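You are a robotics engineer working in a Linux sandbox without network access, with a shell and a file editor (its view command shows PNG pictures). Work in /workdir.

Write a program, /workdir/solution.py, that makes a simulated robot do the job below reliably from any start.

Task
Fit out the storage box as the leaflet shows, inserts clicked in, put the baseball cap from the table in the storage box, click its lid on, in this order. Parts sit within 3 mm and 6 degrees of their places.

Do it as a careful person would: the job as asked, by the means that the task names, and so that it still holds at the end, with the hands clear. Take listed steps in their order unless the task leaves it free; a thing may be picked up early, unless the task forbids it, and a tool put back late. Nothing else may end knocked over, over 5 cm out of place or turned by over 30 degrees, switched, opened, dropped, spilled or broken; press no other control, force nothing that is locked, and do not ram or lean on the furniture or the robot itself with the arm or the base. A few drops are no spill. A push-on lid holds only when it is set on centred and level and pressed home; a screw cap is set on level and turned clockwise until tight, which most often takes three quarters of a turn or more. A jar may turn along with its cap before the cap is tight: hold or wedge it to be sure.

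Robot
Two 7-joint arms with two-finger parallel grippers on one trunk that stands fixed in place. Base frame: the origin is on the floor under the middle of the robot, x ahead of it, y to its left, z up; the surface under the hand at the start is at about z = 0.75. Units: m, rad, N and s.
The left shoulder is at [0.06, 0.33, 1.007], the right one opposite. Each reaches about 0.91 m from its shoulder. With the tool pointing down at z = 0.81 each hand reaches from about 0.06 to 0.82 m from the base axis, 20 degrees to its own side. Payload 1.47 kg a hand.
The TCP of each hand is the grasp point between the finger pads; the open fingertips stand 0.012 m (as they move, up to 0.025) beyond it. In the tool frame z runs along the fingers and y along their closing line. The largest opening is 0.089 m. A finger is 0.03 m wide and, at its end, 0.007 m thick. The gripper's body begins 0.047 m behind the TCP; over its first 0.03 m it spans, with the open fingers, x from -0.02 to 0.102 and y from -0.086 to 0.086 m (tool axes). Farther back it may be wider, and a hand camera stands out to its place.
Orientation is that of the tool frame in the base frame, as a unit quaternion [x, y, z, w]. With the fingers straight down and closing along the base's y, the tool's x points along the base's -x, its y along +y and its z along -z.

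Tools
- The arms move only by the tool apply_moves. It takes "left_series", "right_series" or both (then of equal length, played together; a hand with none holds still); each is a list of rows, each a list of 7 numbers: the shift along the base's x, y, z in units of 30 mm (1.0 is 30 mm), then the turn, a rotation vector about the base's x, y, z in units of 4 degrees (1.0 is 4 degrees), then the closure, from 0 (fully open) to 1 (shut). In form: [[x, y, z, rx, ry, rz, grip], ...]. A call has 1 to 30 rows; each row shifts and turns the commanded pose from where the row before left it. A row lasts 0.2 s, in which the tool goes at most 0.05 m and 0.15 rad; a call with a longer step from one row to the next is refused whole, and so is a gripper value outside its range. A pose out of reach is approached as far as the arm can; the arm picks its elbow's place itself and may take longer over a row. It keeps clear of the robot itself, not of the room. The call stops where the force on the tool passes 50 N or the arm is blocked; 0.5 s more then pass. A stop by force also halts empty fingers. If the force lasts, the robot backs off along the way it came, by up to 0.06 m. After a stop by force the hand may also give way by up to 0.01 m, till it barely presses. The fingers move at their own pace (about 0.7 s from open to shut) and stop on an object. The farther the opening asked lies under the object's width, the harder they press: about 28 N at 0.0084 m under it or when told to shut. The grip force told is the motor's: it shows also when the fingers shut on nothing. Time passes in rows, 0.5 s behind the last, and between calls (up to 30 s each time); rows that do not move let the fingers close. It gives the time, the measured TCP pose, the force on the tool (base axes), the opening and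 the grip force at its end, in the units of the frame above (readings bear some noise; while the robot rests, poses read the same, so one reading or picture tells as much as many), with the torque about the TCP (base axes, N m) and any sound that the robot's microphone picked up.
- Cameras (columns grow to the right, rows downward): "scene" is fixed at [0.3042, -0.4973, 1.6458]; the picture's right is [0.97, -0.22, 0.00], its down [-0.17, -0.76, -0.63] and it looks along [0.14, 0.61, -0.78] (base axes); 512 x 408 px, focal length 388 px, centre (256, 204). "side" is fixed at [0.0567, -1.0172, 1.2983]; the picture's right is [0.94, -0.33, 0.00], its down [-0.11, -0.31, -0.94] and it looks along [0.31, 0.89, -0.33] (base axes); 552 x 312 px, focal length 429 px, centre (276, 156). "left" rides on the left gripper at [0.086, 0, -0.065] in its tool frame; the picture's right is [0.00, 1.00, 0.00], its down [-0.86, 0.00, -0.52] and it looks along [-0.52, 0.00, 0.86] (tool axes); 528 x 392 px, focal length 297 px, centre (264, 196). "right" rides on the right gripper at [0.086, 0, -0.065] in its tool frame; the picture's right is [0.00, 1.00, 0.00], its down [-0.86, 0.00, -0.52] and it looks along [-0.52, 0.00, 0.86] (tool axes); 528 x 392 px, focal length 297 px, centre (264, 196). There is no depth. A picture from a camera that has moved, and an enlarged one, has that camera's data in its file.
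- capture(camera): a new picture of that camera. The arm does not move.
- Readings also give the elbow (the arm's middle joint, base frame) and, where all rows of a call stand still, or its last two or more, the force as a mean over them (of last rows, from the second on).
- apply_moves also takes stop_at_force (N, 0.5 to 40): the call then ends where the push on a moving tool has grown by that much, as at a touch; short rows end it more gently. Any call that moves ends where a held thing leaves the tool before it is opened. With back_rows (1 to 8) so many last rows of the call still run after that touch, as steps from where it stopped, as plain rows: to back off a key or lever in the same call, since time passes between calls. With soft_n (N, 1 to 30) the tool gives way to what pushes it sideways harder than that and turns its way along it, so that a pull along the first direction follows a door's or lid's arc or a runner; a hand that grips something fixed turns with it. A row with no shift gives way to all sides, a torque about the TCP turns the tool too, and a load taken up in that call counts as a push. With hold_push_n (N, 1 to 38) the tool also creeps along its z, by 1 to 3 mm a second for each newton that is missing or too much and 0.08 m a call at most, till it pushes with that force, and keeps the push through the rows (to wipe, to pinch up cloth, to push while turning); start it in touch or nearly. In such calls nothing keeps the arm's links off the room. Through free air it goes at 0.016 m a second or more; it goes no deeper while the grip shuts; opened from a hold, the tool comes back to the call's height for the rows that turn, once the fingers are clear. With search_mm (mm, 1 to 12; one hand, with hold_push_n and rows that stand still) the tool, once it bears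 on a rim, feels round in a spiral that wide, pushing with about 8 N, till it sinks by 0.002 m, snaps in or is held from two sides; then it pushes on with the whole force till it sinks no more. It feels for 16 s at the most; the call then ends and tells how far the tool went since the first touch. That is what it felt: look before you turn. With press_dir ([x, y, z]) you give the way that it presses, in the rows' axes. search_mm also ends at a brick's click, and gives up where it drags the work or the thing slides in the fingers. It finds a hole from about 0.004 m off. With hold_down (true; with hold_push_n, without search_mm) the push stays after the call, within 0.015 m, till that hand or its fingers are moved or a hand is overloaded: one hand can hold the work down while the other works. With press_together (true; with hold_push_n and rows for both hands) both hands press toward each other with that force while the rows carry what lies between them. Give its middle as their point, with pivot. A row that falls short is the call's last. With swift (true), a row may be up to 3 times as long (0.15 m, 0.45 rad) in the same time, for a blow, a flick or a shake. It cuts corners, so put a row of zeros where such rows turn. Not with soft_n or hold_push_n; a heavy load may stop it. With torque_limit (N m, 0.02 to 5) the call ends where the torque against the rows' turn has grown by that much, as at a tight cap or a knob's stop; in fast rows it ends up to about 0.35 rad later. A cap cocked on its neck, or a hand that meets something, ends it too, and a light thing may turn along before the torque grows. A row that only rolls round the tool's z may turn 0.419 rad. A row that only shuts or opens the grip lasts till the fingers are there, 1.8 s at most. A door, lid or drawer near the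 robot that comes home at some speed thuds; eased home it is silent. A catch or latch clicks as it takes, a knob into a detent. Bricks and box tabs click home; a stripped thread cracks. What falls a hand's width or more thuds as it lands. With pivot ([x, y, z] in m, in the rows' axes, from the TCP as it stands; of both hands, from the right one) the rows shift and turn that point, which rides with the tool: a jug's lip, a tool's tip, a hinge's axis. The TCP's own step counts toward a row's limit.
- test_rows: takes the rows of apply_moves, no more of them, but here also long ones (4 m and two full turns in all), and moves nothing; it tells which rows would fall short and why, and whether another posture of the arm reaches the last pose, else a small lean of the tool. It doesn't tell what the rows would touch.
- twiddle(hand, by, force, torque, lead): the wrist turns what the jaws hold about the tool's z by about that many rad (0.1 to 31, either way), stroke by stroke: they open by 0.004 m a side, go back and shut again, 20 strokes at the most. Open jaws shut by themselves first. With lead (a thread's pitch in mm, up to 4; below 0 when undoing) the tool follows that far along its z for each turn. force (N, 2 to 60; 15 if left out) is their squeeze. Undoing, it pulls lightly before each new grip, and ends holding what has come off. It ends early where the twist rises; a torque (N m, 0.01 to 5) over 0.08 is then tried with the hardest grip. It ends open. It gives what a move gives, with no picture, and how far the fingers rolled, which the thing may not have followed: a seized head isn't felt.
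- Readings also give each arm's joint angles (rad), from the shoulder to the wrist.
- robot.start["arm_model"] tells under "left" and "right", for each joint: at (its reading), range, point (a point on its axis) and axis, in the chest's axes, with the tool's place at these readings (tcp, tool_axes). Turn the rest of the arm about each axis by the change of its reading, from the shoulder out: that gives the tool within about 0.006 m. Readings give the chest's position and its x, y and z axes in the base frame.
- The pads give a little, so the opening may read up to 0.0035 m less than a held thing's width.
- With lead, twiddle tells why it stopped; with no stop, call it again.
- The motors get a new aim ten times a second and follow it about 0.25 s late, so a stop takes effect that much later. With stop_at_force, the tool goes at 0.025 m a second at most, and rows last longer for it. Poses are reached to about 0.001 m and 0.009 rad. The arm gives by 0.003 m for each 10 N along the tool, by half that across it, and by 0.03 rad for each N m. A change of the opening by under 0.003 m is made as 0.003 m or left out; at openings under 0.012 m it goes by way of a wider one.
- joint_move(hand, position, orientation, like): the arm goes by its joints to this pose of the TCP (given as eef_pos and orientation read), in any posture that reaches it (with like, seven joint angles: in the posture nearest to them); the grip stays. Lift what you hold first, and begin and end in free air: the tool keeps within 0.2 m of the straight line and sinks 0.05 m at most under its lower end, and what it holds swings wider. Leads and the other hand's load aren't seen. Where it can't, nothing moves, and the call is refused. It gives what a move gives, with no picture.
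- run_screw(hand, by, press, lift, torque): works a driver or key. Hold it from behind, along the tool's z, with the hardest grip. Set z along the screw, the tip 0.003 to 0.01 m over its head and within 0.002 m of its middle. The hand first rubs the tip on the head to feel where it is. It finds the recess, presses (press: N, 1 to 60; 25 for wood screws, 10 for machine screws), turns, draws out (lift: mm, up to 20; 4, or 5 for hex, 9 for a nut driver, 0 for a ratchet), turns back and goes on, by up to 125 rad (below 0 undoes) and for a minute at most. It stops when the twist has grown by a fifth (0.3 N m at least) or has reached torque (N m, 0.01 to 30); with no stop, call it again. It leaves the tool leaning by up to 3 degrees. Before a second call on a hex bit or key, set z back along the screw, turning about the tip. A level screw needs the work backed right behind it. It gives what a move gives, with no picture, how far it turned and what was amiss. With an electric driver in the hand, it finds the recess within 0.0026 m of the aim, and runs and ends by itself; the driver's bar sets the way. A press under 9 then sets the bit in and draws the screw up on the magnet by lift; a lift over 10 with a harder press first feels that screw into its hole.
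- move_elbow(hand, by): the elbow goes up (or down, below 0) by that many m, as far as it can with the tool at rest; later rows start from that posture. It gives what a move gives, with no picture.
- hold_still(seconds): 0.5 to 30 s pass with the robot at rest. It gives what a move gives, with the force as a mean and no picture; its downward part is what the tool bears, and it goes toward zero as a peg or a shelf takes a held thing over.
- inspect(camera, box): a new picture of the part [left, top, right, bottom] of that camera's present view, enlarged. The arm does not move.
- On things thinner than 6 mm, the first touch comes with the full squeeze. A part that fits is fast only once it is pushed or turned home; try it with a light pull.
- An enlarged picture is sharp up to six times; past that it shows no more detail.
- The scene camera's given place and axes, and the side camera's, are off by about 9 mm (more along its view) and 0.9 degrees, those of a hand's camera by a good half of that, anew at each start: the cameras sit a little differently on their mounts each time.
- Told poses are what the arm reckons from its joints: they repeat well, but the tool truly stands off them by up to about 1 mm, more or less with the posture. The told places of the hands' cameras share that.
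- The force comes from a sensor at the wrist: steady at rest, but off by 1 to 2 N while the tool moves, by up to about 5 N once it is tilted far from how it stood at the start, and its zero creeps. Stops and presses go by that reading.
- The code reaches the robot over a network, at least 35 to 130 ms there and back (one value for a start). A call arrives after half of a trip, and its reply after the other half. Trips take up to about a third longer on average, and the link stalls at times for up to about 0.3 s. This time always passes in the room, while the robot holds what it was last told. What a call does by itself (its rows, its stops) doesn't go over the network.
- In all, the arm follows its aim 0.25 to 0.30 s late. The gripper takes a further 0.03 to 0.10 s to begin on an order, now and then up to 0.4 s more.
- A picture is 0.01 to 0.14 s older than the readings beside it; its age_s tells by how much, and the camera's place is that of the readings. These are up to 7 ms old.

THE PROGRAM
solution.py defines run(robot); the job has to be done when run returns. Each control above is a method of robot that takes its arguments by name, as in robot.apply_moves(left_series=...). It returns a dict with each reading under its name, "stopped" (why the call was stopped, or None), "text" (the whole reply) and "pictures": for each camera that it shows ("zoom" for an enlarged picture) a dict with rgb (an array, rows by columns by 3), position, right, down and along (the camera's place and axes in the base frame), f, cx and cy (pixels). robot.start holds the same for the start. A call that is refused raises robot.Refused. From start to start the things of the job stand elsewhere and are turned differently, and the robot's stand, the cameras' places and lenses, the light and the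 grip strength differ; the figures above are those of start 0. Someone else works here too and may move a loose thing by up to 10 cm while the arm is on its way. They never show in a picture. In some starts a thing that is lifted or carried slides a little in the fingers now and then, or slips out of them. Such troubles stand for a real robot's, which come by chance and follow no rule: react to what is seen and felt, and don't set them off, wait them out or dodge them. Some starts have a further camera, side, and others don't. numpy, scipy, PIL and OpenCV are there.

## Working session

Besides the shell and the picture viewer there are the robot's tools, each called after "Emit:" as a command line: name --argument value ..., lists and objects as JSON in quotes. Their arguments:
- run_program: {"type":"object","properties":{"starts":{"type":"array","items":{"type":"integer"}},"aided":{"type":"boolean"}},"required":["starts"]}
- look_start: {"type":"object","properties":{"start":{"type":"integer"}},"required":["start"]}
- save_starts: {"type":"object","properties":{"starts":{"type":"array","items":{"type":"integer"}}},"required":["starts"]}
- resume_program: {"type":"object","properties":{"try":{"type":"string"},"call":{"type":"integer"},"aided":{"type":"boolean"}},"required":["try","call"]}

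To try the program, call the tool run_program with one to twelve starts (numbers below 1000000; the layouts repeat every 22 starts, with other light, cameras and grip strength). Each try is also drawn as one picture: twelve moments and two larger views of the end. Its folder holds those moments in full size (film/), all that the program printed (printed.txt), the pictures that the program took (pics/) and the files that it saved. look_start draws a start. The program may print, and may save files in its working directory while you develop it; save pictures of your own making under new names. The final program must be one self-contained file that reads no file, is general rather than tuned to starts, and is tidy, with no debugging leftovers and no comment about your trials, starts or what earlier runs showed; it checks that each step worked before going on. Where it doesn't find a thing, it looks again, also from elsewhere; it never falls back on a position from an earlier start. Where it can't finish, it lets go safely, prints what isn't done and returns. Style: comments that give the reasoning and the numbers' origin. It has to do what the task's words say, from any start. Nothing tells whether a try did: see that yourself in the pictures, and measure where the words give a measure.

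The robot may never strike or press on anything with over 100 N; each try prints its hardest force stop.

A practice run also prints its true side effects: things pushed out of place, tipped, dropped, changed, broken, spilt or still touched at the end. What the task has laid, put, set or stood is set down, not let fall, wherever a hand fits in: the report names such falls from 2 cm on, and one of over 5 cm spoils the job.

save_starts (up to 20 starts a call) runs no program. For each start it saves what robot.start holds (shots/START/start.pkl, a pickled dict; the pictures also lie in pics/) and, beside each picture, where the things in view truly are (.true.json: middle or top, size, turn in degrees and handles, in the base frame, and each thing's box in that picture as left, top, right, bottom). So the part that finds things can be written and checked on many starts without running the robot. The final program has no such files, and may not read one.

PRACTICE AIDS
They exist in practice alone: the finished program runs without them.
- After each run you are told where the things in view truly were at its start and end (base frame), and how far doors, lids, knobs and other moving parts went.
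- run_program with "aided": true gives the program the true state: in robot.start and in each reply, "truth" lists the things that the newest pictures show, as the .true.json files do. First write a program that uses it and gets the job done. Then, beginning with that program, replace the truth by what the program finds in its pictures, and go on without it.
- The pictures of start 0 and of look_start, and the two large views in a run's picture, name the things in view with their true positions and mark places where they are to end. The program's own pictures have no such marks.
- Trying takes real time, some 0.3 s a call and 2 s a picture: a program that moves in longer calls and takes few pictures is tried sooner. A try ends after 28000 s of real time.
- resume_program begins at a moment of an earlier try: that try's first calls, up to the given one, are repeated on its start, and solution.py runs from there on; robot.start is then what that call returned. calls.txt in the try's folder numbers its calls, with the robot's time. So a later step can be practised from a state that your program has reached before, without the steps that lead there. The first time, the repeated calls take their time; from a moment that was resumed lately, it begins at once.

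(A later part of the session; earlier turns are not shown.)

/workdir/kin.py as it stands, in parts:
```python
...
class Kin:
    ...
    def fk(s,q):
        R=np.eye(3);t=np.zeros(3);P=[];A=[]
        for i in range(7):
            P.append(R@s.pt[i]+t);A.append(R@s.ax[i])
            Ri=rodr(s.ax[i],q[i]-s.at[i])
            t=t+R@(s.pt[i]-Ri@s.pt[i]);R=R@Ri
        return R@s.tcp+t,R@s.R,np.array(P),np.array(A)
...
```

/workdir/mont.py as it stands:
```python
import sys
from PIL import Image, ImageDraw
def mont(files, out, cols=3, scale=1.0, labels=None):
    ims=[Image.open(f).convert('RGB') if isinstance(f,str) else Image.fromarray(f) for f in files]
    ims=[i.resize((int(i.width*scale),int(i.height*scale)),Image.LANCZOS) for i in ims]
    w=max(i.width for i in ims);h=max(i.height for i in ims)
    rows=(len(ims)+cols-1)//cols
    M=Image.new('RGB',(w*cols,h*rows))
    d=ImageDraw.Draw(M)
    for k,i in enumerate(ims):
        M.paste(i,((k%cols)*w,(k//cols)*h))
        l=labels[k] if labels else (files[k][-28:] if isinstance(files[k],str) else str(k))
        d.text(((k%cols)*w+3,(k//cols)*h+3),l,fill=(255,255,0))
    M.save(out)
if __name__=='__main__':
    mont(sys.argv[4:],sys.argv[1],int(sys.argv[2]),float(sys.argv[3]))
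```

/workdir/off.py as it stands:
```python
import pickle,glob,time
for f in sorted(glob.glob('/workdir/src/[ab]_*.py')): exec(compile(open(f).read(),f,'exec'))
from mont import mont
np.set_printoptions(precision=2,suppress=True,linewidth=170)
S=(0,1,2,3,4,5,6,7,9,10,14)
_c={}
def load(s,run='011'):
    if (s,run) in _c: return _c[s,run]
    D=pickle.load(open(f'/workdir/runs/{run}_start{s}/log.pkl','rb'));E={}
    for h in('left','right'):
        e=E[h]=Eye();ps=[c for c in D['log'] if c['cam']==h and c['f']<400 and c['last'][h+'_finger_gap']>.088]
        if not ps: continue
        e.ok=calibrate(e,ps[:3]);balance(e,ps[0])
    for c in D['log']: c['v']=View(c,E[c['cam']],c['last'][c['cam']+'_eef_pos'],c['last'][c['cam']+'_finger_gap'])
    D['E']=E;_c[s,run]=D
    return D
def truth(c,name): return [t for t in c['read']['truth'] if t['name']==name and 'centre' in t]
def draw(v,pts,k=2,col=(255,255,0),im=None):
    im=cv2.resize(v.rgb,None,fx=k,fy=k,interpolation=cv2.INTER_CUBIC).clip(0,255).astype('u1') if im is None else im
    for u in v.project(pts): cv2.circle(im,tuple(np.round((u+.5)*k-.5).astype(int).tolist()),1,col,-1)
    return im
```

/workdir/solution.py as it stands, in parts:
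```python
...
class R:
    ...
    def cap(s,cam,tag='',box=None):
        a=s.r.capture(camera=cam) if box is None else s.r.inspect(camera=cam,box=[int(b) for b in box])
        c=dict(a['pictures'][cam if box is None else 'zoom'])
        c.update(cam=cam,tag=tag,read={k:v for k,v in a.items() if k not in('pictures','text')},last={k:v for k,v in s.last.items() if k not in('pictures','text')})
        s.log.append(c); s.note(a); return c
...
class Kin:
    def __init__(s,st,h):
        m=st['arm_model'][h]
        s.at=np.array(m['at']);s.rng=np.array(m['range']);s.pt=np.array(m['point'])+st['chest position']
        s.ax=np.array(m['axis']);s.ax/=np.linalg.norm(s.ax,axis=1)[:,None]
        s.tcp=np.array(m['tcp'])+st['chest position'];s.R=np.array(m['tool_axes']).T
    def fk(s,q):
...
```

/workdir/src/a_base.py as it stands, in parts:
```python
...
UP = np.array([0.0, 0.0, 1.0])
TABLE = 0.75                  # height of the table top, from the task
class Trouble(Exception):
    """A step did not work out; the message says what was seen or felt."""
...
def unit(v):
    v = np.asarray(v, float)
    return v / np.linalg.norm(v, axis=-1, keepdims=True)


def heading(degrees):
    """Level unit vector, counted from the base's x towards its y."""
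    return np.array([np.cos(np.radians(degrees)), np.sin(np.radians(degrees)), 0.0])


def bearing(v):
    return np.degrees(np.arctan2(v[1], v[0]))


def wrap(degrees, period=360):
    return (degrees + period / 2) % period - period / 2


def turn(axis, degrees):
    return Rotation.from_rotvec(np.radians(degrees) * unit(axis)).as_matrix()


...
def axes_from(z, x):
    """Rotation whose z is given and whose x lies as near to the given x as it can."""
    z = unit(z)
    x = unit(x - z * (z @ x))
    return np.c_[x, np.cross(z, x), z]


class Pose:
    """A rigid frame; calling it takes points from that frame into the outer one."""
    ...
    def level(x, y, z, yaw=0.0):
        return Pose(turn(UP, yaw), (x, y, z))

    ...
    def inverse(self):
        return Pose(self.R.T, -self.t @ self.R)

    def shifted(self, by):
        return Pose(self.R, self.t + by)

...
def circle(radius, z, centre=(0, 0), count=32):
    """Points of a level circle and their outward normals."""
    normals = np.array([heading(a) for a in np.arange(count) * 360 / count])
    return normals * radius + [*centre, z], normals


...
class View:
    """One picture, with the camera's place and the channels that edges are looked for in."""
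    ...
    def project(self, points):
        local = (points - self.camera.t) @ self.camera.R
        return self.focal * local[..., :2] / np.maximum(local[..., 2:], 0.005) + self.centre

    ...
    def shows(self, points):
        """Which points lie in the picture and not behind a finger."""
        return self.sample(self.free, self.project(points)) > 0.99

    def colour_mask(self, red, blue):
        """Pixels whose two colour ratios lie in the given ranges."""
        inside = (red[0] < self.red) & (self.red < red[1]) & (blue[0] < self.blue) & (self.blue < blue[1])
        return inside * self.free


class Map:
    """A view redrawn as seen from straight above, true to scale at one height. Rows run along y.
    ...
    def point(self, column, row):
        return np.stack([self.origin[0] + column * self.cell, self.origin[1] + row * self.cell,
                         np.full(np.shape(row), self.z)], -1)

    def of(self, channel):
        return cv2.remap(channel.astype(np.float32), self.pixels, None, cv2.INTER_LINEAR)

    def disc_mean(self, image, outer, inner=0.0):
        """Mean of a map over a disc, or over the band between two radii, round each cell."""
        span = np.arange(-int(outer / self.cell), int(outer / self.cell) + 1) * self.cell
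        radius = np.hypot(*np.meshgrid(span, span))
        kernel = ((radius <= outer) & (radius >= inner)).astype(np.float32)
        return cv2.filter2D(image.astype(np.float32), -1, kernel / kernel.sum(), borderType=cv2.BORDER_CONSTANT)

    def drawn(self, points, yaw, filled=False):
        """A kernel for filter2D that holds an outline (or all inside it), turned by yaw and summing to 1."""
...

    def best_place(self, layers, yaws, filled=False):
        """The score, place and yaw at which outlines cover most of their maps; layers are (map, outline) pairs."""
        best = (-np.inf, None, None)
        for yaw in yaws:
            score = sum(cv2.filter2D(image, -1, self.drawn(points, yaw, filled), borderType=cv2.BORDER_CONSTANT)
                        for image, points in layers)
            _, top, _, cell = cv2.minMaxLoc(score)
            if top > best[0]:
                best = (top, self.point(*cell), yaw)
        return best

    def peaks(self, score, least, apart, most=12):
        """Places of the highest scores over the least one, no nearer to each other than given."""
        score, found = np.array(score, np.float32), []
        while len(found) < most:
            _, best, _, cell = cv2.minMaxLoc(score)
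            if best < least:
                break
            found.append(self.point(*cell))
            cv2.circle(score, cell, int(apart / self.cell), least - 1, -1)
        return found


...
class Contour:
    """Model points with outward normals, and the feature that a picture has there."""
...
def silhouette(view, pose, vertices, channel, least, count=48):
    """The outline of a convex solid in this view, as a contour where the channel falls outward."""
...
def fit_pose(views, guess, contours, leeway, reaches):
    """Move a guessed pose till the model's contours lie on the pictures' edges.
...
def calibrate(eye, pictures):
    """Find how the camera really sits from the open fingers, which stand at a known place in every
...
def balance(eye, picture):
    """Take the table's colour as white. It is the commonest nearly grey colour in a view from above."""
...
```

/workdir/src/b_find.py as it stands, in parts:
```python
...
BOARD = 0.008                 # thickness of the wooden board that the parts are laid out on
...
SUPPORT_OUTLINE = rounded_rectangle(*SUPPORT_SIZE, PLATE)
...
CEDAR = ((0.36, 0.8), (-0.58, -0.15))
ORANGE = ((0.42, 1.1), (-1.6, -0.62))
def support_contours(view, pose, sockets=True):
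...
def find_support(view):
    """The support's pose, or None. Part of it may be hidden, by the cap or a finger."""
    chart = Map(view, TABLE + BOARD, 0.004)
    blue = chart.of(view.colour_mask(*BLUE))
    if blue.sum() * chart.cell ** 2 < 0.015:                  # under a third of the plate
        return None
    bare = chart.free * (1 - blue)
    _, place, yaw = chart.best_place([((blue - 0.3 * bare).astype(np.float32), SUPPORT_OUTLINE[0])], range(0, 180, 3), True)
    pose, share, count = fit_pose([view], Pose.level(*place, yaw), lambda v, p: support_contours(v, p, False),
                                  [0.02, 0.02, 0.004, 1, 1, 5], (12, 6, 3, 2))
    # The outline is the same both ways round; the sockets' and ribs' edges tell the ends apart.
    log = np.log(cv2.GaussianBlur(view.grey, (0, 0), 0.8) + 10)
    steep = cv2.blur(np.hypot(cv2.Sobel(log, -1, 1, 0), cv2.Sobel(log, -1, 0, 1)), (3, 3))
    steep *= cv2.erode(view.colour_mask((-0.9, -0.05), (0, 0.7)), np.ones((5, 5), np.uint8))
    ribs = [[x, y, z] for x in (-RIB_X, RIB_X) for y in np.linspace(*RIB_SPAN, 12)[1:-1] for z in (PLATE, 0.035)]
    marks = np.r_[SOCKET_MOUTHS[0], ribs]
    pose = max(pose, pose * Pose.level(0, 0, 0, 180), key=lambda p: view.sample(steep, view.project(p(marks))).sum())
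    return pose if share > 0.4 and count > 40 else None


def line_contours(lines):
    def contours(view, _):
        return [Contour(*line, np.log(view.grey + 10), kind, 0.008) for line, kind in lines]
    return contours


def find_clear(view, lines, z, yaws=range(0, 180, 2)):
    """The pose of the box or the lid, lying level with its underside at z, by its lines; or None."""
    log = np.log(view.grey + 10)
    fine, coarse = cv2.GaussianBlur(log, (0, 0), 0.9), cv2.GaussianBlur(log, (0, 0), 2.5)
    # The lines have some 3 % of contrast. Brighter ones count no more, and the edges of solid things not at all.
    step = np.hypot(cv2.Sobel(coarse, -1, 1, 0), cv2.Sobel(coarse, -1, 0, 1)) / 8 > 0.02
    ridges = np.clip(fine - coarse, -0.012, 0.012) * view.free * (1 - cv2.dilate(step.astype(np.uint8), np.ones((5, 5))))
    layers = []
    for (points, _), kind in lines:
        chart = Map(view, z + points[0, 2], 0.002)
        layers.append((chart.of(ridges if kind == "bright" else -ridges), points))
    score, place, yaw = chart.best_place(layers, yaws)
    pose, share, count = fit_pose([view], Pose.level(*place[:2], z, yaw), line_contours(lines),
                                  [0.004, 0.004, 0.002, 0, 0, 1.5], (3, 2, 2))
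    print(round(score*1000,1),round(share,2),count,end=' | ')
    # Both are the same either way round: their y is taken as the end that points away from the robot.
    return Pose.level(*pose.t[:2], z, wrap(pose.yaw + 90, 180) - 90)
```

```bash
cd /workdir && python3 - <<'E'
s=open('src/a_base.py').read()
old=s[s.index('    def best_place'):s.index('    def peaks')]
s=s.replace(old,'''    def best_places(self, layers, yaws, most, filled=False):
        """Level poses at which outlines cover most of their maps, best first; layers are (map, outline) pairs."""
        best, best_yaw = np.full(self.free.shape, -1.0), np.zeros(self.free.shape)
        for yaw in yaws:
            score = sum(cv2.filter2D(image, -1, self.drawn(points, yaw, filled), borderType=cv2.BORDER_CONSTANT)
                        for image, points in layers)
            best_yaw[score > best] = yaw
            best = np.maximum(best, score)
        return [Pose.level(*p, self.value(best_yaw, p)) for p in self.peaks(best, 1e-4, 0.015, most)]

    def value(self, image, point):
        """A map's value at a point; the nearest one, for a point off the map."""
        column, row = np.round((point[:2] - self.origin) / self.cell).astype(int)
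        return image[np.clip(row, 0, image.shape[0] - 1), np.clip(column, 0, image.shape[1] - 1)]

''')
open('src/a_base.py','w').write(s)
s=open('src/b_find.py').read()
s=s.replace('''    _, place, yaw = chart.best_place([((blue - 0.3 * bare).astype(np.float32), SUPPORT_OUTLINE[0])], range(0, 180, 3), True)
    pose, share, count = fit_pose([view], Pose.level(*place, yaw), lambda v, p: support_contours(v, p, False),
''','''    guesses = chart.best_places([(np.float32(blue - 0.3 * bare), SUPPORT_OUTLINE[0])], range(0, 180, 3), 1, filled=True)
    if not guesses:
        return None
    pose, share, count = fit_pose([view], guesses[0], lambda v, p: support_contours(v, p, False),
''')
old=s[s.index('    score, place, yaw = chart.best_place'):s.index('    # Both are the same either way')]
s=s.replace(old,'''    fits = [fit_pose([view], Pose.level(*guess.t[:2], z, guess.yaw), line_contours(lines),
                     [0.004, 0.004, 0.002, 0, 0, 1.5], (3, 2, 2)) for guess in chart.best_places(layers, yaws, 8)]
    # Grain alone makes a third of the points agree, the other clear thing or one of two lines up to a half.
    fits = [fit for fit in fits if fit[1] > 0.62 and fit[2] > 140]
    if not fits:
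        return None
    pose = max(fits, key=lambda fit: fit[1])[0]
''')
s+='''

def lathe(profile, count=36):
    """The corners of a round solid from its (radius, height) pairs."""
    return np.concatenate([circle(r, z, count=count)[0] for r, z in profile])


class Part:
    """A loose insert: its kind, its pose (about its middle, z along its holes or axis) and how well that fitted."""

    def __init__(self, kind, pose, share=0.0):
        self.kind, self.pose, self.share = kind, pose, share

    @classmethod
    def fitted(cls, kind, views, guesses, leeway, reaches=(6, 3, 2, 2)):
        fits = [fit_pose(views, guess, kind.contours, leeway, reaches) for guess in guesses]
        pose, share, _ = max(fits, key=lambda fit: fit[1])
        return cls(kind, pose, share)


class Ring:
    name, width, height = "cedar ring", 0.036, 0.016
    corners = lathe([(0.018, -0.008), (0.018, 0.008)])
    hole = circle(0.0053, 0.008, count=20)

    @classmethod
    def contours(cls, view, pose):
        return [silhouette(view, pose, cls.corners, view.red, 0.03), Contour(*cls.hole, view.grey, "rise", 2)]

    @staticmethod
    def guesses(view, z):
        chart = Map(view, z + 0.012, 0.0015)
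        cedar = chart.of(view.colour_mask(*CEDAR))
        # The band between hole and edge is cedar all round, which no capsule's fringe or brush handle is.
        score = chart.disc_mean(cedar, 0.016, 0.007) - 0.7 * chart.disc_mean(cedar, 0.030, 0.023)
        return [[Pose.level(*p[:2], z + 0.008)] for p in chart.peaks(score, 0.55, 0.028)]


class Capsule:
    name, width, height = "drying capsule", 0.020, 0.030
    corners = lathe([(0.008, -0.015), (0.010, -0.013), (0.010, 0.013), (0.008, 0.015)], 24)

    @classmethod
    def contours(cls, view, pose):
        return [silhouette(view, pose, cls.corners, -view.blue, 0.04)]

    @staticmethod
    def guesses(view, z):
        chart = Map(view, z + 0.012, 0.001)
        orange = chart.of(view.colour_mask(*ORANGE))
        score = chart.disc_mean(orange, 0.013) - 1.5 * chart.disc_mean(orange, 0.032, 0.024)
        found = []
        for peak in chart.peaks(score, 0.3, 0.022):
            points = chart.point(*np.nonzero(orange > 0.5)[::-1])[:, :2]
            points = points[np.linalg.norm(points - peak[:2], axis=1) < 0.021]
            middle = points.mean(axis=0)
            longest = np.linalg.eigh(np.cov(points.T))[1][:, 1]
            lying = [Pose(axes_from(heading(bearing(longest) + a), UP), (*middle, z + 0.010)) for a in (0, -40, 40)]
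            found.append(lying + [Pose.level(*middle, z + 0.015)])
        return found


class Rest:
    name, width, height = "brim rest", 0.032, 0.020
    corners = np.array([[s * x, y, z] for s in (-1, 1) for y in (-0.016, 0.016)
                        for x, z in ((0.055, -0.010), (0.055, 0.0), (0.028, 0.010))])
    holes = [np.concatenate(v) for v in zip(*(circle(0.0043, 0.010, (x, 0), 16) for x in (-0.022, 0.022)))]

    @classmethod
    def contours(cls, view, pose):
        return [Contour(*cls.holes, view.grey, "rise", 3)]

    @staticmethod
    def guesses(view, z):
        chart = Map(view, z + 0.020, 0.001)
        log = chart.of(np.log(view.grey + 10))
        pale = chart.of(view.colour_mask((-0.12, 0.06), (-0.2, -0.03)))
        # Two dark holes 44 mm apart, each with the pale grey top all round it.
        depth = chart.disc_mean(log, 0.011, 0.007) - chart.disc_mean(log, 0.003)
        holes = chart.peaks(depth * (chart.disc_mean(pale, 0.011, 0.007) > 0.7), 0.25, 0.012, 30)
        pairs = [(a, b) for k, a in enumerate(holes) for b in holes[:k] if abs(np.linalg.norm(a - b) - 0.044) < 0.005]
        even = np.sqrt(np.maximum(chart.disc_mean(log ** 2, 0.011) - chart.disc_mean(log, 0.011) ** 2, 0))
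        return [[Pose.level(*(a + b)[:2] / 2, z + 0.010, bearing(a - b))] for a, b in pairs
                if chart.value(even, (a + b) / 2) < 0.08]


def find_parts(kind, view, z=TABLE + BOARD / 2):
    """All parts of a kind that the view shows lying on a surface at about that height."""
    parts = [Part.fitted(kind, [view], guesses, [0.004, 0.004, 0.004, 6, 6, 6], (4, 2, 2)) for guesses in kind.guesses(view, z)]
    return [part for part in parts if part.share > 0.5]
'''
open('src/b_find.py','w').write(s)
E
cat > t6.py <<'E'
from off import *
for s in S:
    D=load(s)
    for c in D['log']:
        if c['tag'] in('lid','lid2'): continue
        out=[];t0=time.time()
        for K in(Rest,Ring,Capsule):
            T=[t for t in truth(c,K.name) if c['v'].shows(np.array([t['centre']]))[0]];F=find_parts(K,c['v']);used=set()
            for p in F:
                d=[np.linalg.norm(p.pose.t-t['centre']) for t in truth(c,K.name)]+[1]
                if min(d)>.02: out.append(f'FALSE {K.name[:5]} {p.pose.t} {p.share:.2f}')
            for t in T:
                d=[np.linalg.norm(p.pose.t-t['centre']) for p in F]+[1];k=np.argmin(d)
                if d[k]>.02: out.append(f'MISS {K.name[:5]} {c["v"].project(np.array(t["centre"])).round()}')
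                elif c['tag']=='survey' or t is c.get('thing') or t['centre']==c.get('thing',{}).get('centre'): out.append('%s %.0f,%.0f,%.0f t%.0f/%d s%.2f'%(K.name[:2],*(F[k].pose.t-t['centre'])*1000,F[k].pose.tilt,t['tilt'],F[k].share))
        if out: print(s,c['tag'][:4],c['cam'][0],' | '.join(out))
print(time.time()-t0)
E
python3 t6.py
```

```text
0 surv r br -1,1,-7 t3/0 s0.97 | ce 0,-0,2 t4/0 s1.00 | ce -1,-0,2 t4/0 s1.00 | dr 2,3,-8 t98/90 s0.81 | dr -2,1,2 t91/90 s0.96
0 surv l ce 2,1,2 t5/0 s0.98 | dr 0,-5,-4 t80/90 s0.90
0 dryi r dr -1,-1,-4 t90/90 s1.00
0 brim r br -1,0,-2 t1/0 s1.00
0 ceda r ce 2,1,5 t1/0 s0.97
0 ceda r ce -1,2,9 t1/0 s1.00
0 dryi r MISS brim  [437. 305.] | dr -2,1,-4 t92/90 s0.83
1 surv r br 1,0,-6 t12/0 s1.00 | ce 1,1,3 t4/0 s0.91 | ce 0,0,3 t4/0 s0.90 | dr 2,-2,-7 t92/90 s1.00 | dr 1,-0,-2 t102/90 s0.96
1 brim r br -1,0,-3 t5/0 s1.00
1 dryi r MISS cedar [287. 386.] | dr -3,2,-5 t84/90 s0.79
1 dryi r dr -3,1,-7 t87/90 s1.00
1 ceda r ce 1,1,9 t1/0 s0.94
1 ceda r ce 2,-0,6 t1/0 s0.94
2 surv r br -1,-0,-6 t5/0 s0.66 | ce -1,-1,1 t4/0 s0.82 | ce -0,-0,-2 t5/0 s1.00 | dr -1,-0,0 t76/90 s0.88 | dr -1,0,-7 t84/90 s0.92
2 surv l FALSE brim  [0.87 0.49 0.76] 0.52 | ce 0,-3,-2 t0/0 s1.00 | dr 1,3,4 t81/90 s1.00
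2 brim r FALSE brim  [ 0.14 -0.29  0.77] 0.62 | br -3,-1,-5 t5/0 s1.00
2 ceda r ce 2,-2,6 t3/0 s0.82 | MISS cedar [201. 333.]
2 dryi r MISS dryin [198.   8.] | dr -5,-2,-8 t89/90 s1.00
2 ceda r ce 1,-1,3 t3/0 s0.81
2 dryi r dr -4,-3,-7 t85/90 s0.83
3 surv r br -1,-1,-7 t7/11 s1.00 | ce 0,-0,4 t4/0 s1.00 | ce -1,-1,3 t6/0 s1.00 | dr -1,0,0 t95/90 s0.90 | dr 1,2,-5 t88/90 s0.75
3 surv l FALSE brim  [0.86 0.41 0.76] 0.59
3 brim r br -2,-2,-2 t5/11 s1.00 | MISS dryin [85.  5.]
3 dryi r dr -2,-1,-3 t86/90 s0.96
3 ceda r MISS brim  [399. 250.] | ce 2,-0,5 t1/0 s1.00
3 ceda r ce 2,-1,6 t0/0 s0.94
3 dryi r MISS cedar [135. 259.] | dr -1,-3,-3 t88/90 s1.00
4 surv r br -1,0,-7 t7/10 s1.00 | ce 0,-0,2 t2/0 s0.93 | ce -0,-1,4 t5/0 s0.97 | dr 0,1,-5 t89/90 s0.81 | dr 3,-2,-8 t101/90 s0.96
4 brim r br -0,1,-2 t5/10 s1.00
4 dryi r dr -3,0,-10 t94/90 s0.79
4 dryi r dr -0,-1,-10 t89/90 s0.98
4 ceda r FALSE brim  [ 0.36 -0.27  0.76] 0.56 | MISS brim  [381. 339.] | ce 4,-2,7 t1/0 s0.93
4 ceda r ce 2,-1,8 t1/0 s0.93
5 surv r br 1,-2,-5 t5/0 s1.00 | ce 0,-0,-0 t1/0 s0.99 | ce 0,1,3 t3/0 s1.00 | dr 2,-2,-7 t89/90 s1.00 | dr 2,-2,-7 t86/90 s1.00
5 brim r br 0,-1,-0 t1/0 s1.00
5 dryi r dr -3,1,-4 t88/90 s1.00
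5 dryi r MISS brim  [359. 301.] | dr -2,-1,-6 t88/90 s0.94
5 ceda r ce 2,0,7 t0/0 s0.93
5 ceda r ce 2,0,7 t1/0 s0.97
6 surv r MISS brim  [414. 238.] | ce 1,2,2 t3/0 s1.00 | ce 0,1,3 t5/0 s0.90 | dr -0,-2,-9 t86/90 s1.00 | dr 1,1,-8 t92/90 s0.94
6 surv l FALSE brim  [0.82 0.33 0.76] 0.62 | FALSE brim  [0.81 0.27 0.76] 0.62
6 brim r br -1,-2,-3 t1/15 s1.00 | MISS cedar [  0. 278.] | MISS dryin [ 66. 233.]
6 dryi r dr -1,3,-10 t84/90 s0.98 | MISS dryin [ 97. 194.]
6 ceda r ce 1,-0,8 t4/0 s0.97 | MISS cedar [  1. 185.]
6 dryi r dr -0,1,-7 t91/90 s0.92
6 ceda r ce 1,0,6 t2/0 s0.91
7 surv r FALSE brim  [ 0.28 -0.2   0.77] 0.56 | br -0,1,-4 t6/0 s1.00 | ce -0,1,2 t3/0 s1.00 | ce 1,1,1 t1/0 s1.00 | dr 3,1,-7 t92/90 s1.00 | dr -0,3,-7 t92/90 s0.98
7 surv l FALSE brim  [0.87 0.33 0.76] 0.69 | ce 1,-1,1 t1/0 s0.98
7 brim r br -0,1,-0 t2/0 s1.00 | MISS dryin [ 44. 341.]
7 dryi r MISS cedar [150. 390.] | dr 1,1,-3 t92/90 s1.00
7 ceda r ce 1,2,9 t1/0 s1.00
7 dryi r dr -1,0,-8 t92/90 s1.00
7 ceda r ce 2,-1,10 t5/0 s0.99
9 surv r br -1,-0,-6 t14/0 s1.00 | ce -1,0,-1 t4/0 s0.91 | ce -0,1,5 t16/17 s0.99 | dr -0,-0,-8 t86/90 s0.96 | dr -0,0,2 t23/90 s0.88
9 ceda r ce 1,1,9 t14/17 s0.85 | MISS dryin [101. 284.]
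9 brim r br -1,-0,-2 t5/0 s1.00
9 dryi r dr -0,0,1 t89/90 s0.96
9 ceda r ce 1,-0,9 t2/0 s0.91
9 dryi r dr -2,1,-3 t90/90 s0.98
10 surv r br -1,1,-6 t10/0 s1.00 | ce 0,1,3 t5/0 s0.91 | ce -2,2,2 t19/22 s1.00 | dr -1,2,1 t25/90 s0.96 | dr -1,1,1 t99/90 s0.90
10 surv l FALSE brim  [0.86 0.39 0.76] 0.66
10 dryi r dr -1,2,-5 t89/90 s1.00
10 ceda r ce 2,2,8 t22/22 s0.96
10 dryi r MISS cedar [241. 289.] | dr 0,1,-0 t89/90 s0.98
10 brim r br -1,1,-2 t1/0 s1.00
10 ceda r ce 2,-1,5 t0/0 s1.00
14 surv r br -1,0,-7 t10/11 s1.00 | ce 1,0,2 t4/0 s0.91 | ce 1,-1,2 t6/0 s0.97 | dr 2,-1,-8 t10/0 s0.75
14 surv l FALSE brim  [0.86 0.38 0.76] 0.59
14 dryi r dr -1,2,-4 t80/90 s0.92
14 ceda r ce 2,-1,7 t3/0 s0.94
14 brim r br -1,-1,-3 t6/11 s1.00
14 dryi r dr -5,-3,-13 t8/0 s0.98
14 ceda r ce 1,1,8 t1/0 s0.82
0.09823489189147949
```

```bash
cd /workdir
python3 - <<'E'
import pickle,numpy as np
np.set_printoptions(precision=3,suppress=True,linewidth=150)
from kin import Kin
st=pickle.load(open('/workdir/shots/0/start.pkl','rb'))
for h in('left','right'):
    K=Kin(st,h);t,R,P,A=K.fk(K.at);print(h,K.rng.T);print((P-t)@R);print(A@R)
print(st['text'][-900:])
E
grep -h -i "sound\|heard\|thud\|click" runs/*/printed.txt | head -5; head -30 runs/010_start11/calls.txt | cut -c1-200
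```

```text
left [[-3.054 -2.025 -3.054 -0.052 -3.054 -1.658 -3.054]
 [ 3.054  2.059  3.054  3.159  3.054  3.107  3.054]]
[[ 0.373  0.018  0.038]
 [ 0.373  0.018  0.038]
 [ 0.41   0.226 -0.165]
 [ 0.364  0.212 -0.187]
 [ 0.061  0.045 -0.247]
 [ 0.061  0.045 -0.247]
 [ 0.     0.    -0.15 ]]
[[-0.001 -0.     1.   ]
 [-0.985  0.174 -0.001]
 [-0.126 -0.71   0.693]
 [-0.477  0.656  0.585]
 [ 0.805  0.594 -0.008]
 [-0.593  0.805  0.   ]
 [ 0.    -0.    -1.   ]]
right [[-3.054 -2.025 -3.054 -0.052 -3.054 -1.658 -3.054]
 [ 3.054  2.059  3.054  3.159  3.054  3.107  3.054]]
[[ 0.33  -0.29   0.052]
 [ 0.33  -0.29   0.052]
 [ 0.362 -0.314 -0.239]
 [ 0.323 -0.28  -0.246]
 [ 0.058 -0.05  -0.247]
 [ 0.058 -0.05  -0.247]
 [-0.    -0.    -0.15 ]]
[[ 0.001 -0.001 -1.   ]
 [ 0.599  0.801 -0.   ]
 [ 0.11  -0.082 -0.991]
 [ 0.656  0.755  0.01 ]
 [-0.738  0.638  0.218]
 [ 0.654  0.756 -0.   ]
 [-0.    -0.     1.   ]]
time_s: 0.0
left_eef_pos: [0.4334, 0.3133, 1.0451]
left_orientation: [-0.002, 1.0, 0.0, 0.0]
left_ft_force: [0.0, 0.0, 0.0]
left_moment: [0.0, 0.0, 0.0]
left_finger_gap: 0.0888
left_grasp_force: 0.1
left_joint angles: [1.393, -0.805, -0.948, 2.128, -0.625, 1.562, -2.506]
left_elbow: [0.0679, 0.524, 1.2321]
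right_eef_pos: [0.3895, -0.0399, 1.0582]
right_orientation: [0.0, 1.0, 0.0, 0.0]
right_ft_force: [0.0, 0.0, 0.0]
right_moment: [0.0, 0.0, 0.0]
right_finger_gap: 0.0888
right_grasp_force: 0.1
right_joint angles: [0.642, -0.136, 0.073, 1.927, 0.01, 1.351, -2.428]
right_elbow: [0.0671, -0.3199, 1.3039]
chest position: [-0.0, -0.0002, 1.007]
chest axes: [[1.0, -0.0002, 0.0], [0.0002, 1.0, 0.0], [0.0, 0.0, 1.0]]
1 2.6 s apply_moves
2 8.3 s joint_move
3 10.0 s apply_moves
4 11.1 s apply_moves
5 12.5 s apply_moves
6 13.7 s apply_moves
7 16.4 s apply_moves
8 16.5 s capture
9 19.9 s apply_moves
10 20.8 s apply_moves
11 20.9 s capture
12 22.7 s apply_moves
13 23.7 s apply_moves
14 23.7 s capture
15 27.0 s apply_moves
16 27.1 s capture
17 27.9 s apply_moves
18 28.8 s apply_moves
19 29.5 s apply_moves
20 30.3 s apply_moves
21 31.1 s apply_moves
22 31.9 s apply_moves
23 32.6 s apply_moves
24 33.4 s apply_moves
25 34.2 s apply_moves
26 35.0 s apply_moves
27 35.7 s apply_moves
28 37.0 s apply_moves
29 38.0 s apply_moves
30 38.0 s capture
```

```bash
cd /workdir && cat > src/c_arm.py <<'E'


# ---------------------------------------------------------------- the arms

TRAVEL = TABLE + 0.16         # TCP height at which the fingers and a held part clear the box's rim by 3 cm
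SQUEEZE = 0.010               # asking this much under a thing's width gives the full grip


def hand(facing, lean=0.0):
    """Tool axes with the fingers down and the camera's side towards `facing`; `lean` swings the fingers
    that way, which lifts the camera. At a lean of 31 degrees the camera looks straight down."""
    return turn(UP, facing) @ turn([0, -1, 0], lean) @ np.diag([1.0, -1, -1])


def facing_of(R):
    return bearing(R[:, 1]) + 90


def looking_at(point, distance, facing, slant=0.0):
    """Tool pose whose camera sees the point from that far, slanting outward from straight down."""
    R = hand(facing, 31.15 + slant)
    return Pose(R, point - R @ MOUNT((0, 0, distance)))


class Chain:
    """An arm's joints, for telling beforehand what it can reach."""

    def __init__(self, start, side):
        model, chest = start["arm_model"][side], np.array(start["chest position"])
        self.at, self.limits = np.array(model["at"]), np.array(model["range"])
        self.points, self.axes = np.array(model["point"]) + chest, unit(model["axis"])
        self.tool = Pose(np.array(model["tool_axes"]).T, np.array(model["tcp"]) + chest)
        self.shoulder = self.points[0]

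    def forward(self, angles):
        """The tool's pose, and a point on each joint's axis and its direction."""
        frame, points, axes = Pose(), [], []
        for point, axis, R in zip(self.points, self.axes, Rotation.from_rotvec(self.axes * (angles - self.at)[:, None]).as_matrix()):
            points.append(frame(point))
            axes.append(frame.R @ axis)
            frame = frame * Pose(R, point - R @ point)
        return frame * self.tool, np.array(points), np.array(axes)

    def solve(self, target, seed=None):
        """Joint angles for a pose, 0.1 rad inside the limits, or None. Unless seeded otherwise the arm
        points at the target with its elbow up."""
        if seed is None:
            wrist = target((0, 0, -0.2))
            azimuth = bearing(wrist - self.shoulder)
            roll = np.radians(wrap(facing_of(target.R) - azimuth))
            seed = [np.radians(azimuth) * np.sign(self.axes[0, 2]), 0.2, 0, 1.3, 0, 1.1, roll * np.sign(self.axes[6] @ -self.tool.R[:, 2])]
        angles = np.array(seed, float)
        for _ in range(40):
            pose, points, axes = self.forward(angles)
            # An error of 1 rad is weighed as 0.3 m.
            error = np.r_[target.t - pose.t, 0.3 * Rotation.from_matrix(target.R @ pose.R.T).as_rotvec()]
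            if np.linalg.norm(error) < 0.001:
                return angles
            J = np.r_[np.cross(axes, pose.t - points).T, 0.3 * axes.T]
            step = J.T @ np.linalg.solve(J @ J.T + 3e-4 * np.eye(6), error)
            angles = np.clip(angles + step * min(1, 0.4 / np.abs(step).max()), *(self.limits + [0.1, -0.1]).T)
        return None


class Arm:
    """One arm with its gripper and camera."""

    def __init__(self, robot, side, readings):
        self.robot, self.side, self.readings = robot, side, readings
        self.chain, self.eye = Chain(robot.start, side), Eye()
        self.closure = 1 - min(1.0, self.gap / 0.0885)
        self.clicked = False

    # ----- readings

    def read(self, name):
        return np.array(self.readings[f"{self.side}_{name}"])

    @property
    def pose(self):
        return Pose(Rotation.from_quat(self.read("orientation")).as_matrix(), self.read("eef_pos"))

    @property
    def gap(self):
        return float(self.read("finger_gap"))

    @property
    def force(self):
        return self.read("ft_force")

    @property
    def stopped(self):
        return self.readings["stopped"]

    def note(self, reply):
        self.readings.update(reply)
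        self.clicked |= "click" in reply["text"]

    def picture(self):
        return self.robot.capture(camera=self.side)["pictures"][self.side]

    def look(self):
        return View(self.picture(), self.eye, self.pose.t, self.gap)

    # ----- reach

    def azimuth(self, point):
        return bearing(point - self.chain.shoulder)

    def reaches(self, target):
        """Whether the pose can be reached with 15 mm to spare, and well inside the wrist's range of roll."""
        if abs(wrap(facing_of(target.R) - self.azimuth(target((0, 0, -0.2))))) > 155:
            return False
        return self.chain.solve(target.shifted(0.015 * heading(self.azimuth(target.t)))) is not None

    # ----- moves

    def play(self, steps, settle=0, **options):
        """Send steps (shift in m, rotation vector in rad), one a row, and then rows at rest."""
        rows = [[*(np.array(step[:3]) / 0.03), *(np.degrees(step[3:]) / 4), self.closure]
                for step in list(steps) + [np.zeros(6)] * settle]
        for first in range(0, len(rows), 30):
            self.note(self.robot.apply_moves(**{f"{self.side}_series": rows[first:first + 30]}, **options))
            if self.stopped:
                return

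    def shift(self, by, pace=0.01, settle=0, **options):
        """Shift in a straight line, `pace` metres a row."""
        count = max(1, int(np.ceil(np.linalg.norm(by) / pace)))
        self.play([np.r_[np.divide(by, count), 0, 0, 0]] * count, settle, **options)

    def error_to(self, target):
        here = self.pose
        return np.r_[target.t - here.t, Rotation.from_matrix(target.R @ here.R.T).as_rotvec()]

    def line_to(self, target, pace):
        """Steps along a straight line. The hand turns about the vertical the way round that keeps its roll in range."""
        here = self.pose
        swing = 0.0
        if max(abs(here.R[2, 1]), abs(target.R[2, 1])) < 0.7:
            rolls = [wrap(facing_of(p.R) - self.azimuth(p((0, 0, -0.2)))) + self.azimuth(p((0, 0, -0.2))) for p in (here, target)]
            swing = rolls[1] - rolls[0]
        rest = Rotation.from_matrix(turn(UP, -swing) @ target.R @ here.R.T).as_rotvec()
        count = int(max(1, np.ceil(np.linalg.norm(target.t - here.t) / pace),
                        np.ceil((np.radians(abs(swing)) + np.linalg.norm(rest)) / min(0.13, 5 * pace))))
        turns = [Rotation.from_rotvec(np.radians(swing) * UP * s) * Rotation.from_rotvec(rest * s) for s in np.linspace(0, 1, count + 1)]
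        return [np.r_[(target.t - here.t) / count, (b * a.inv()).as_rotvec()] for a, b in zip(turns, turns[1:])]

    def move(self, target, pace=0.03, within=0.003, guard=None):
        """Go straight to a pose through free air, and correct what the readings show to be left over.
        With a guard (N), meeting something ends the move."""
        options = {"stop_at_force": guard} if guard else {}
        for _ in range(4):
            self.play(self.line_to(target, pace), settle=1, **options)
            error = self.error_to(target)
            left = np.linalg.norm(error * [1, 1, 1, 0.1, 0.1, 0.1])
            if left < within or self.stopped and (guard or left > 0.02):
                break
        if left > max(2 * within, 0.002):
            raise Trouble(f"the {self.side} hand stopped {left / MM:.0f} mm short ({self.stopped or 'out of reach'})")

    def rise(self, height=TRAVEL):
        if self.pose.t[2] < height - 0.005:
            self.shift((height - self.pose.t[2]) * UP, pace=0.02)

    def travel(self, target, height=TRAVEL, within=0.003):
        """Go to a pose by way of a safe height."""
        if np.linalg.norm((target.t - self.pose.t)[:2]) > 0.04 or np.linalg.norm(self.error_to(target)[3:]) > 0.3:
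            self.rise(height)
            if target.t[2] < height - 0.005:
                self.move(Pose(target.R, (*target.t[:2], height)), within=0.01)
        self.move(target, within=within)

    def repose(self, target, seed=None):
        """Go to a pose by the joints, into the posture that Chain.solve finds."""
        angles = self.chain.solve(target, seed)
        if angles is None:
            raise Trouble(f"the {self.side} arm has no posture for a pose it needs")
        self.note(self.robot.joint_move(hand=self.side, position=list(target.t), like=list(angles),
                                        orientation=list(Rotation.from_matrix(target.R).as_quat())))
        self.move(target)

    def open_to(self, gap):
        self.closure = float(np.clip(1 - gap / OPEN_GAP, 0, 1))
        self.play([], settle=1)

    def touch(self, by, force=3.0, pace=0.0015):
        """Shift slowly till something is felt; tells whether it was."""
        self.shift(by, pace, stop_at_force=force)
        return bool(self.stopped)
E
cat > build.py <<'E'
import sys,glob
s=''.join(open(f).read() for f in sorted(glob.glob('/workdir/src/*.py')))
if len(sys.argv)>1: s+=open('/workdir/dev.py').read()+open(sys.argv[1]).read()
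open('/workdir/solution.py','w').write(s)
compile(s,'solution.py','exec')
E
cat > dev.py <<'E'

import pickle
np.set_printoptions(precision=4,suppress=True,linewidth=170)
LOG=[];TRUTH={};TAG=['']
_pic=Arm.picture
def _picture(self,box=None):
    a=self.robot.capture(camera=self.side) if box is None else self.robot.inspect(camera=self.side,box=[int(b) for b in box])
    c=dict(a['pictures'][self.side if box is None else 'zoom'])
    c.update(cam=self.side,tag=TAG[0],read={'truth':a.get('truth') or []},last={k:v for k,v in self.readings.items() if k not in('pictures','text','arm_model','truth')},eye=(self.eye.mount.R,self.eye.mount.t,self.eye.white))
    LOG.append(c);return c
Arm.picture=_picture
_note=Arm.note
def _n(self,reply):
    _note(self,reply)
    o=[l for l in reply['text'].split('\n') if l and not l.startswith(('left_','right_','left j','right j','chest','time','stopped'))]
    if o: print('   >>',reply['time_s'],[x[:200] for x in o])
Arm.note=_n
def tag(t): TAG[0]=t
def zoom(arm,P,w):
    v=View(LOG[-1],arm.eye,arm.pose.t,arm.gap) if LOG[-1]['f']<400 else zoom.v
    zoom.v=v;u=v.project(np.array(P));h=w*392/528;u=np.clip(u,[w/2,h/2],[528-w/2,392-h/2])
    return _picture(arm,[u[0]-w/2,u[1]-h/2,u[0]+w/2,u[1]+h/2])
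def tru(name,near=None):
    for c in LOG[::-1]:
        T=[t for t in c['read']['truth'] if t['name']==name and 'centre' in t]
        if near is not None: T=[t for t in T if np.linalg.norm(np.array(t['centre'])[:2]-near[:2])<.04]
        if T: return T[0]
def show(name,near=None):
    t=tru(name,near);print('      truth',name,t and (t['centre'],t.get('yaw'),t.get('tilt'),t.get('top_z')))
def say(a,t=''):
    print(t,'t',a.readings['time_s'],a.pose.t,'F',a.force.round(1),'M',a.read('moment').round(2),'gap',a.gap,a.read('grasp_force'),(a.stopped or '')[:120])
def save(): pickle.dump(dict(log=LOG),open('log.pkl','wb'))
def run(robot):
    try: experiment(robot)
    except Exception:
        import traceback;print(traceback.format_exc()[-700:])
    save()
def setup(robot,sides=('left','right')):
    rd=dict(robot.start,stopped=None);A={s:Arm(robot,s,rd) for s in('left','right')};V={}
    for s in sides[::-1]:
        a=A[s];P=np.array([.52,-.22,TABLE] if s=='right' else [.6,.3,TABLE])
        a.repose(looking_at(P,.42,0));tag('survey');ps=[a.picture()];ts=[a.pose.t]
        a.move(looking_at(P+[-.08,.08 if s=='right' else -.1,0],.46,0));ps.append(a.picture());ts.append(a.pose.t)
        print(s,'cal',calibrate(a.eye,ps));balance(a.eye,ps[0]);V[s]=[View(p,a.eye,t) for p,t in zip(ps,ts)]
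    return A['left'],A['right'],V
E
mkdir -p exp && cat > exp/e1.py <<'E'
def experiment(robot):
    L,R,V=setup(robot)
    box=find_clear(V['left'][0],BOX_LINES,TABLE);print('box',box.t,box.yaw);show('storage box')
    parts=[p for K in(Rest,Ring,Capsule) for p in find_parts(K,V['right'][1])]
    for p in parts: print(p.kind.name,p.pose.t,p.share)
    L.travel(looking_at(np.array([.55,.4,TABLE]),.45,0))
    for K in(Rest,Ring,Capsule):
        p=[p for p in parts if p.kind is K][0];tag(K.name)
        az=R.azimuth(p.pose.t)
        for df,sl,d in((0,0,.2),(0,-35,.19),(90,-40,.19),(-90,-40,.19)):
            T=looking_at(p.pose.t,d,az+df,sl)
            print(df,R.reaches(T))
            if R.reaches(T):
                R.travel(T,TABLE+.08);R.picture();zoom(R,p.pose.t,200 if K is Rest else 100)
    R.travel(looking_at(np.array([.45,-.45,TABLE]),.45,0))
    s=find_support(V['right'][1]);print('sup',s.t,s.yaw)
    L.travel(looking_at(s.t,.36,L.azimuth(s.t)));tag('sup');v=L.look();s=find_support(v);print('sup',s.t,s.yaw);show('crown support')
    cands=[]
    for side in(1,-1):
        for f in(90,-90):
            T=Pose(hand(s.yaw+f),s((side*RIB_X,.04,.041)));print(side,f,L.reaches(T))
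            if L.reaches(T) and L.reaches(Pose(hand(box.yaw+f),box((side*RIB_X,.04,.1)))): cands.append((side,f,T))
    side,f,T=cands[0]
    L.open_to(.04);L.travel(T.shifted(.05*UP));v=L.look()
    s,sh,n=fit_pose([v],s,support_contours,[.005,.005,.003,2,2,2],(8,3,2));print('sup',s.t,s.yaw,s.tilt,sh,n)
    T=Pose(hand(s.yaw+f),s((side*RIB_X,.04,.041)));L.move(T,.01,.001);L.open_to(0);say(L,'grip')
    held=L.pose.inverse()*s
    L.shift(.025*UP,.005);L.shift([-.08,0,0],.01);say(L,'out');L.rise(TRAVEL+.02);tag('held');v=L.look();show('baseball cap')
    goal=box*Pose(None,(0,0,BOX_FLOOR));L.travel((goal*held.inverse()).shifted(.13*UP));v=L.look()
    p,sh,n=fit_pose([v],L.pose*held,support_contours,[.005,.005,.005,3,3,3],(10,5,2,2));h2=L.pose.inverse()*p
    d=held.inverse()*h2;print('in hand',d.t,np.degrees(Rotation.from_matrix(d.R).as_rotvec()),sh,n);show('crown support');print(p.t,p.yaw,p.tilt)
    T=goal*h2.inverse();L.move(T.shifted(.012*UP),.01,.0005);print(L.touch(-.02*UP,2));say(L,'down')
    L.open_to(.011);L.shift(.06*UP,.01);L.rise();L.open_to(1)
    L.travel(looking_at(box.t,.40,0));tag('placed');v=L.look();show('crown support');show('storage box')
    s=find_support(v);print(s.t,s.yaw)
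    b,sh,n=fit_pose([v],box,line_contours(BOX_LINES[1:]),[.005,.005,.001,0,0,2],(4,2,2));print(b.t,b.yaw,sh,n)
E
python3 build.py exp/e1.py
```

```text
(no output)
```

Emit:
run_program --starts '[0]' --aided true

```text
start 0: the program ran to its end; ended at 110 s after 73 calls; force stops 0; side effects: none; picture: runs/012_start0/film.png
truly, at the start (base frame, m): storage box middle [0.652, 0.4, 0.8], turned -90.0 degrees; crown support middle [0.503, 0.096, 0.779], turned -41.0 degrees; brim rest middle [0.39, -0.218, 0.768], turned 0.0 degrees; cedar ring middle [0.386, -0.114, 0.766], turned -89.0 degrees; drying capsule middle [0.552, -0.114, 0.768], turned 98.0 degrees; cedar ring middle [0.467, -0.126, 0.766], turned -17.0 degrees; drying capsule middle [0.509, -0.277, 0.76], turned 45.0 degrees; baseball cap middle [0.766, 0.153, 0.766], its own corners [[0.63, 0.236, 0.754], [0.63, 0.09, 0.758], [0.843, 0.073, 0.77], [0.841, 0.204, 0.754]], 72% lying open; storage box top [0.652, 0.4, 0.753], turned -90.0 degrees; box lid middle [0.598, 0.713, 0.758], turned -92.0 degrees; cap storage board middle [0.455, 0.012, 0.754], turned -89.0 degrees
truly, at the end (base frame, m): storage box middle [0.652, 0.399, 0.8], turned -90.0 degrees; crown support middle [0.652, 0.4, 0.774], turned -90.0 degrees; brim rest middle [0.39, -0.218, 0.768], turned 0.0 degrees; cedar ring middle [0.386, -0.114, 0.766], turned -89.0 degrees; drying capsule middle [0.552, -0.114, 0.768], turned 98.0 degrees; cedar ring middle [0.467, -0.126, 0.766], turned -17.0 degrees; drying capsule middle [0.509, -0.277, 0.76], turned 45.0 degrees; baseball cap middle [0.766, 0.153, 0.764], its own corners [[0.628, 0.235, 0.753], [0.631, 0.088, 0.753], [0.844, 0.074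, 0.772], [0.84, 0.204, 0.753]], 73% lying open; storage box top [0.652, 0.399, 0.753], turned -90.0 degrees; box lid middle [0.598, 0.713, 0.758], turned -92.0 degrees; cap brush middle [0.609, -0.528, 0.766], turned -62.0 degrees; cap storage leaflet middle [0.968, 0.47, 0.883], turned -88.0 degrees
truly, parts that move: lint roller roll turns from 0 (shut) to 360 (open) degrees: 0 at the start, 0 to 0 on the way, 0 at the end
right cal True
left cal True
box [0.6513 0.402  0.75  ] -89.5113490463504
      truth storage box ([0.652, 0.4, 0.8], -90.0, 0, None)
brim rest [ 0.3887 -0.217   0.7619] 1.0
cedar ring [ 0.4661 -0.1262  0.7675] 0.9705882352941176
cedar ring [ 0.3861 -0.1142  0.7677] 0.9705882352941176
drying capsule [ 0.5068 -0.2747  0.7677] 0.9166666666666666
drying capsule [ 0.5499 -0.1132  0.7709] 0.9791666666666666
0 False
0 True
90 True
-90 True
0 True
0 True
90 True
-90 True
0 True
0 True
90 True
-90 True
sup [0.5028 0.0971 0.7559] -41.05239715673835
sup [0.503  0.0954 0.7566] -40.99244621142356
      truth crown support ([0.503, 0.096, 0.779], -41.0, 0, None)
1 90 True
1 -90 True
-1 90 True
-1 -90 True
sup [0.5038 0.0969 0.7573] -40.89397036217158 0.17103446886933593 0.9101123595505618 81
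grip t 83.4 [0.5636 0.0978 0.7992] F [ 0.  -0.3  0.2] M [ 0.06 -0.03 -0.03] gap 0.004 26.1 
out t 87.3 [0.4835 0.0977 0.8237] F [ 0.  -0.2 -1.3] M [ 0.03 -0.04  0.01] gap 0.004 25.2 
      truth baseball cap ([0.766, 0.153, 0.764], None, None, 0.788)
in hand [ 0.0005 -0.0004 -0.0005] [-0.2487 -0.2315 -0.1025] 0.9230769230769231 60
      truth crown support ([0.651, 0.402, 0.904], -90.0, 0, None)
[0.6506 0.4028 0.8818] -89.45248403140174 0.26039885652783445
True
down t 101.9 [0.6918 0.3579 0.7939] F [ 0.  -0.3 -0.5] M [-0.03 -0.11  0.  ] gap 0.004 26.0 stopped in row 12 (left hand): the force on the tool changed by as much as was asked; the commanded pose now lies on the
      truth crown support ([0.652, 0.4, 0.774], -90.0, 0, None)
      truth storage box ([0.652, 0.399, 0.8], -90.0, 0, None)
[0.6521 0.3998 0.7512] -89.63654862745997
[0.6518 0.401  0.7511] -89.41997125150252 0.7125 114
```

```bash
cd /workdir && cat >> off.py <<'E'
def loadlog(run):
    D=pickle.load(open(f'/workdir/runs/{run}/log.pkl','rb'))['log']
    for c in D:
        last=[x for x in D if x['cam']==c['cam']][-1]['eye']
        e=Eye();e.mount=Pose(*last[:2]);e.white=last[2]
        c['v']=View(c,e,c['last'][c['cam']+'_eef_pos'],c['last'][c['cam']+'_finger_gap'])
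    return D
E
python3 - <<'E'
from off import *
D=loadlog('012_start0')
Z=[c for c in D if c['f']>400]
mont([c['rgb'] for c in Z]+[c['rgb'] for c in D[-5:]],'v/a.png',4,.9)
E
```

```text
(no output)
```

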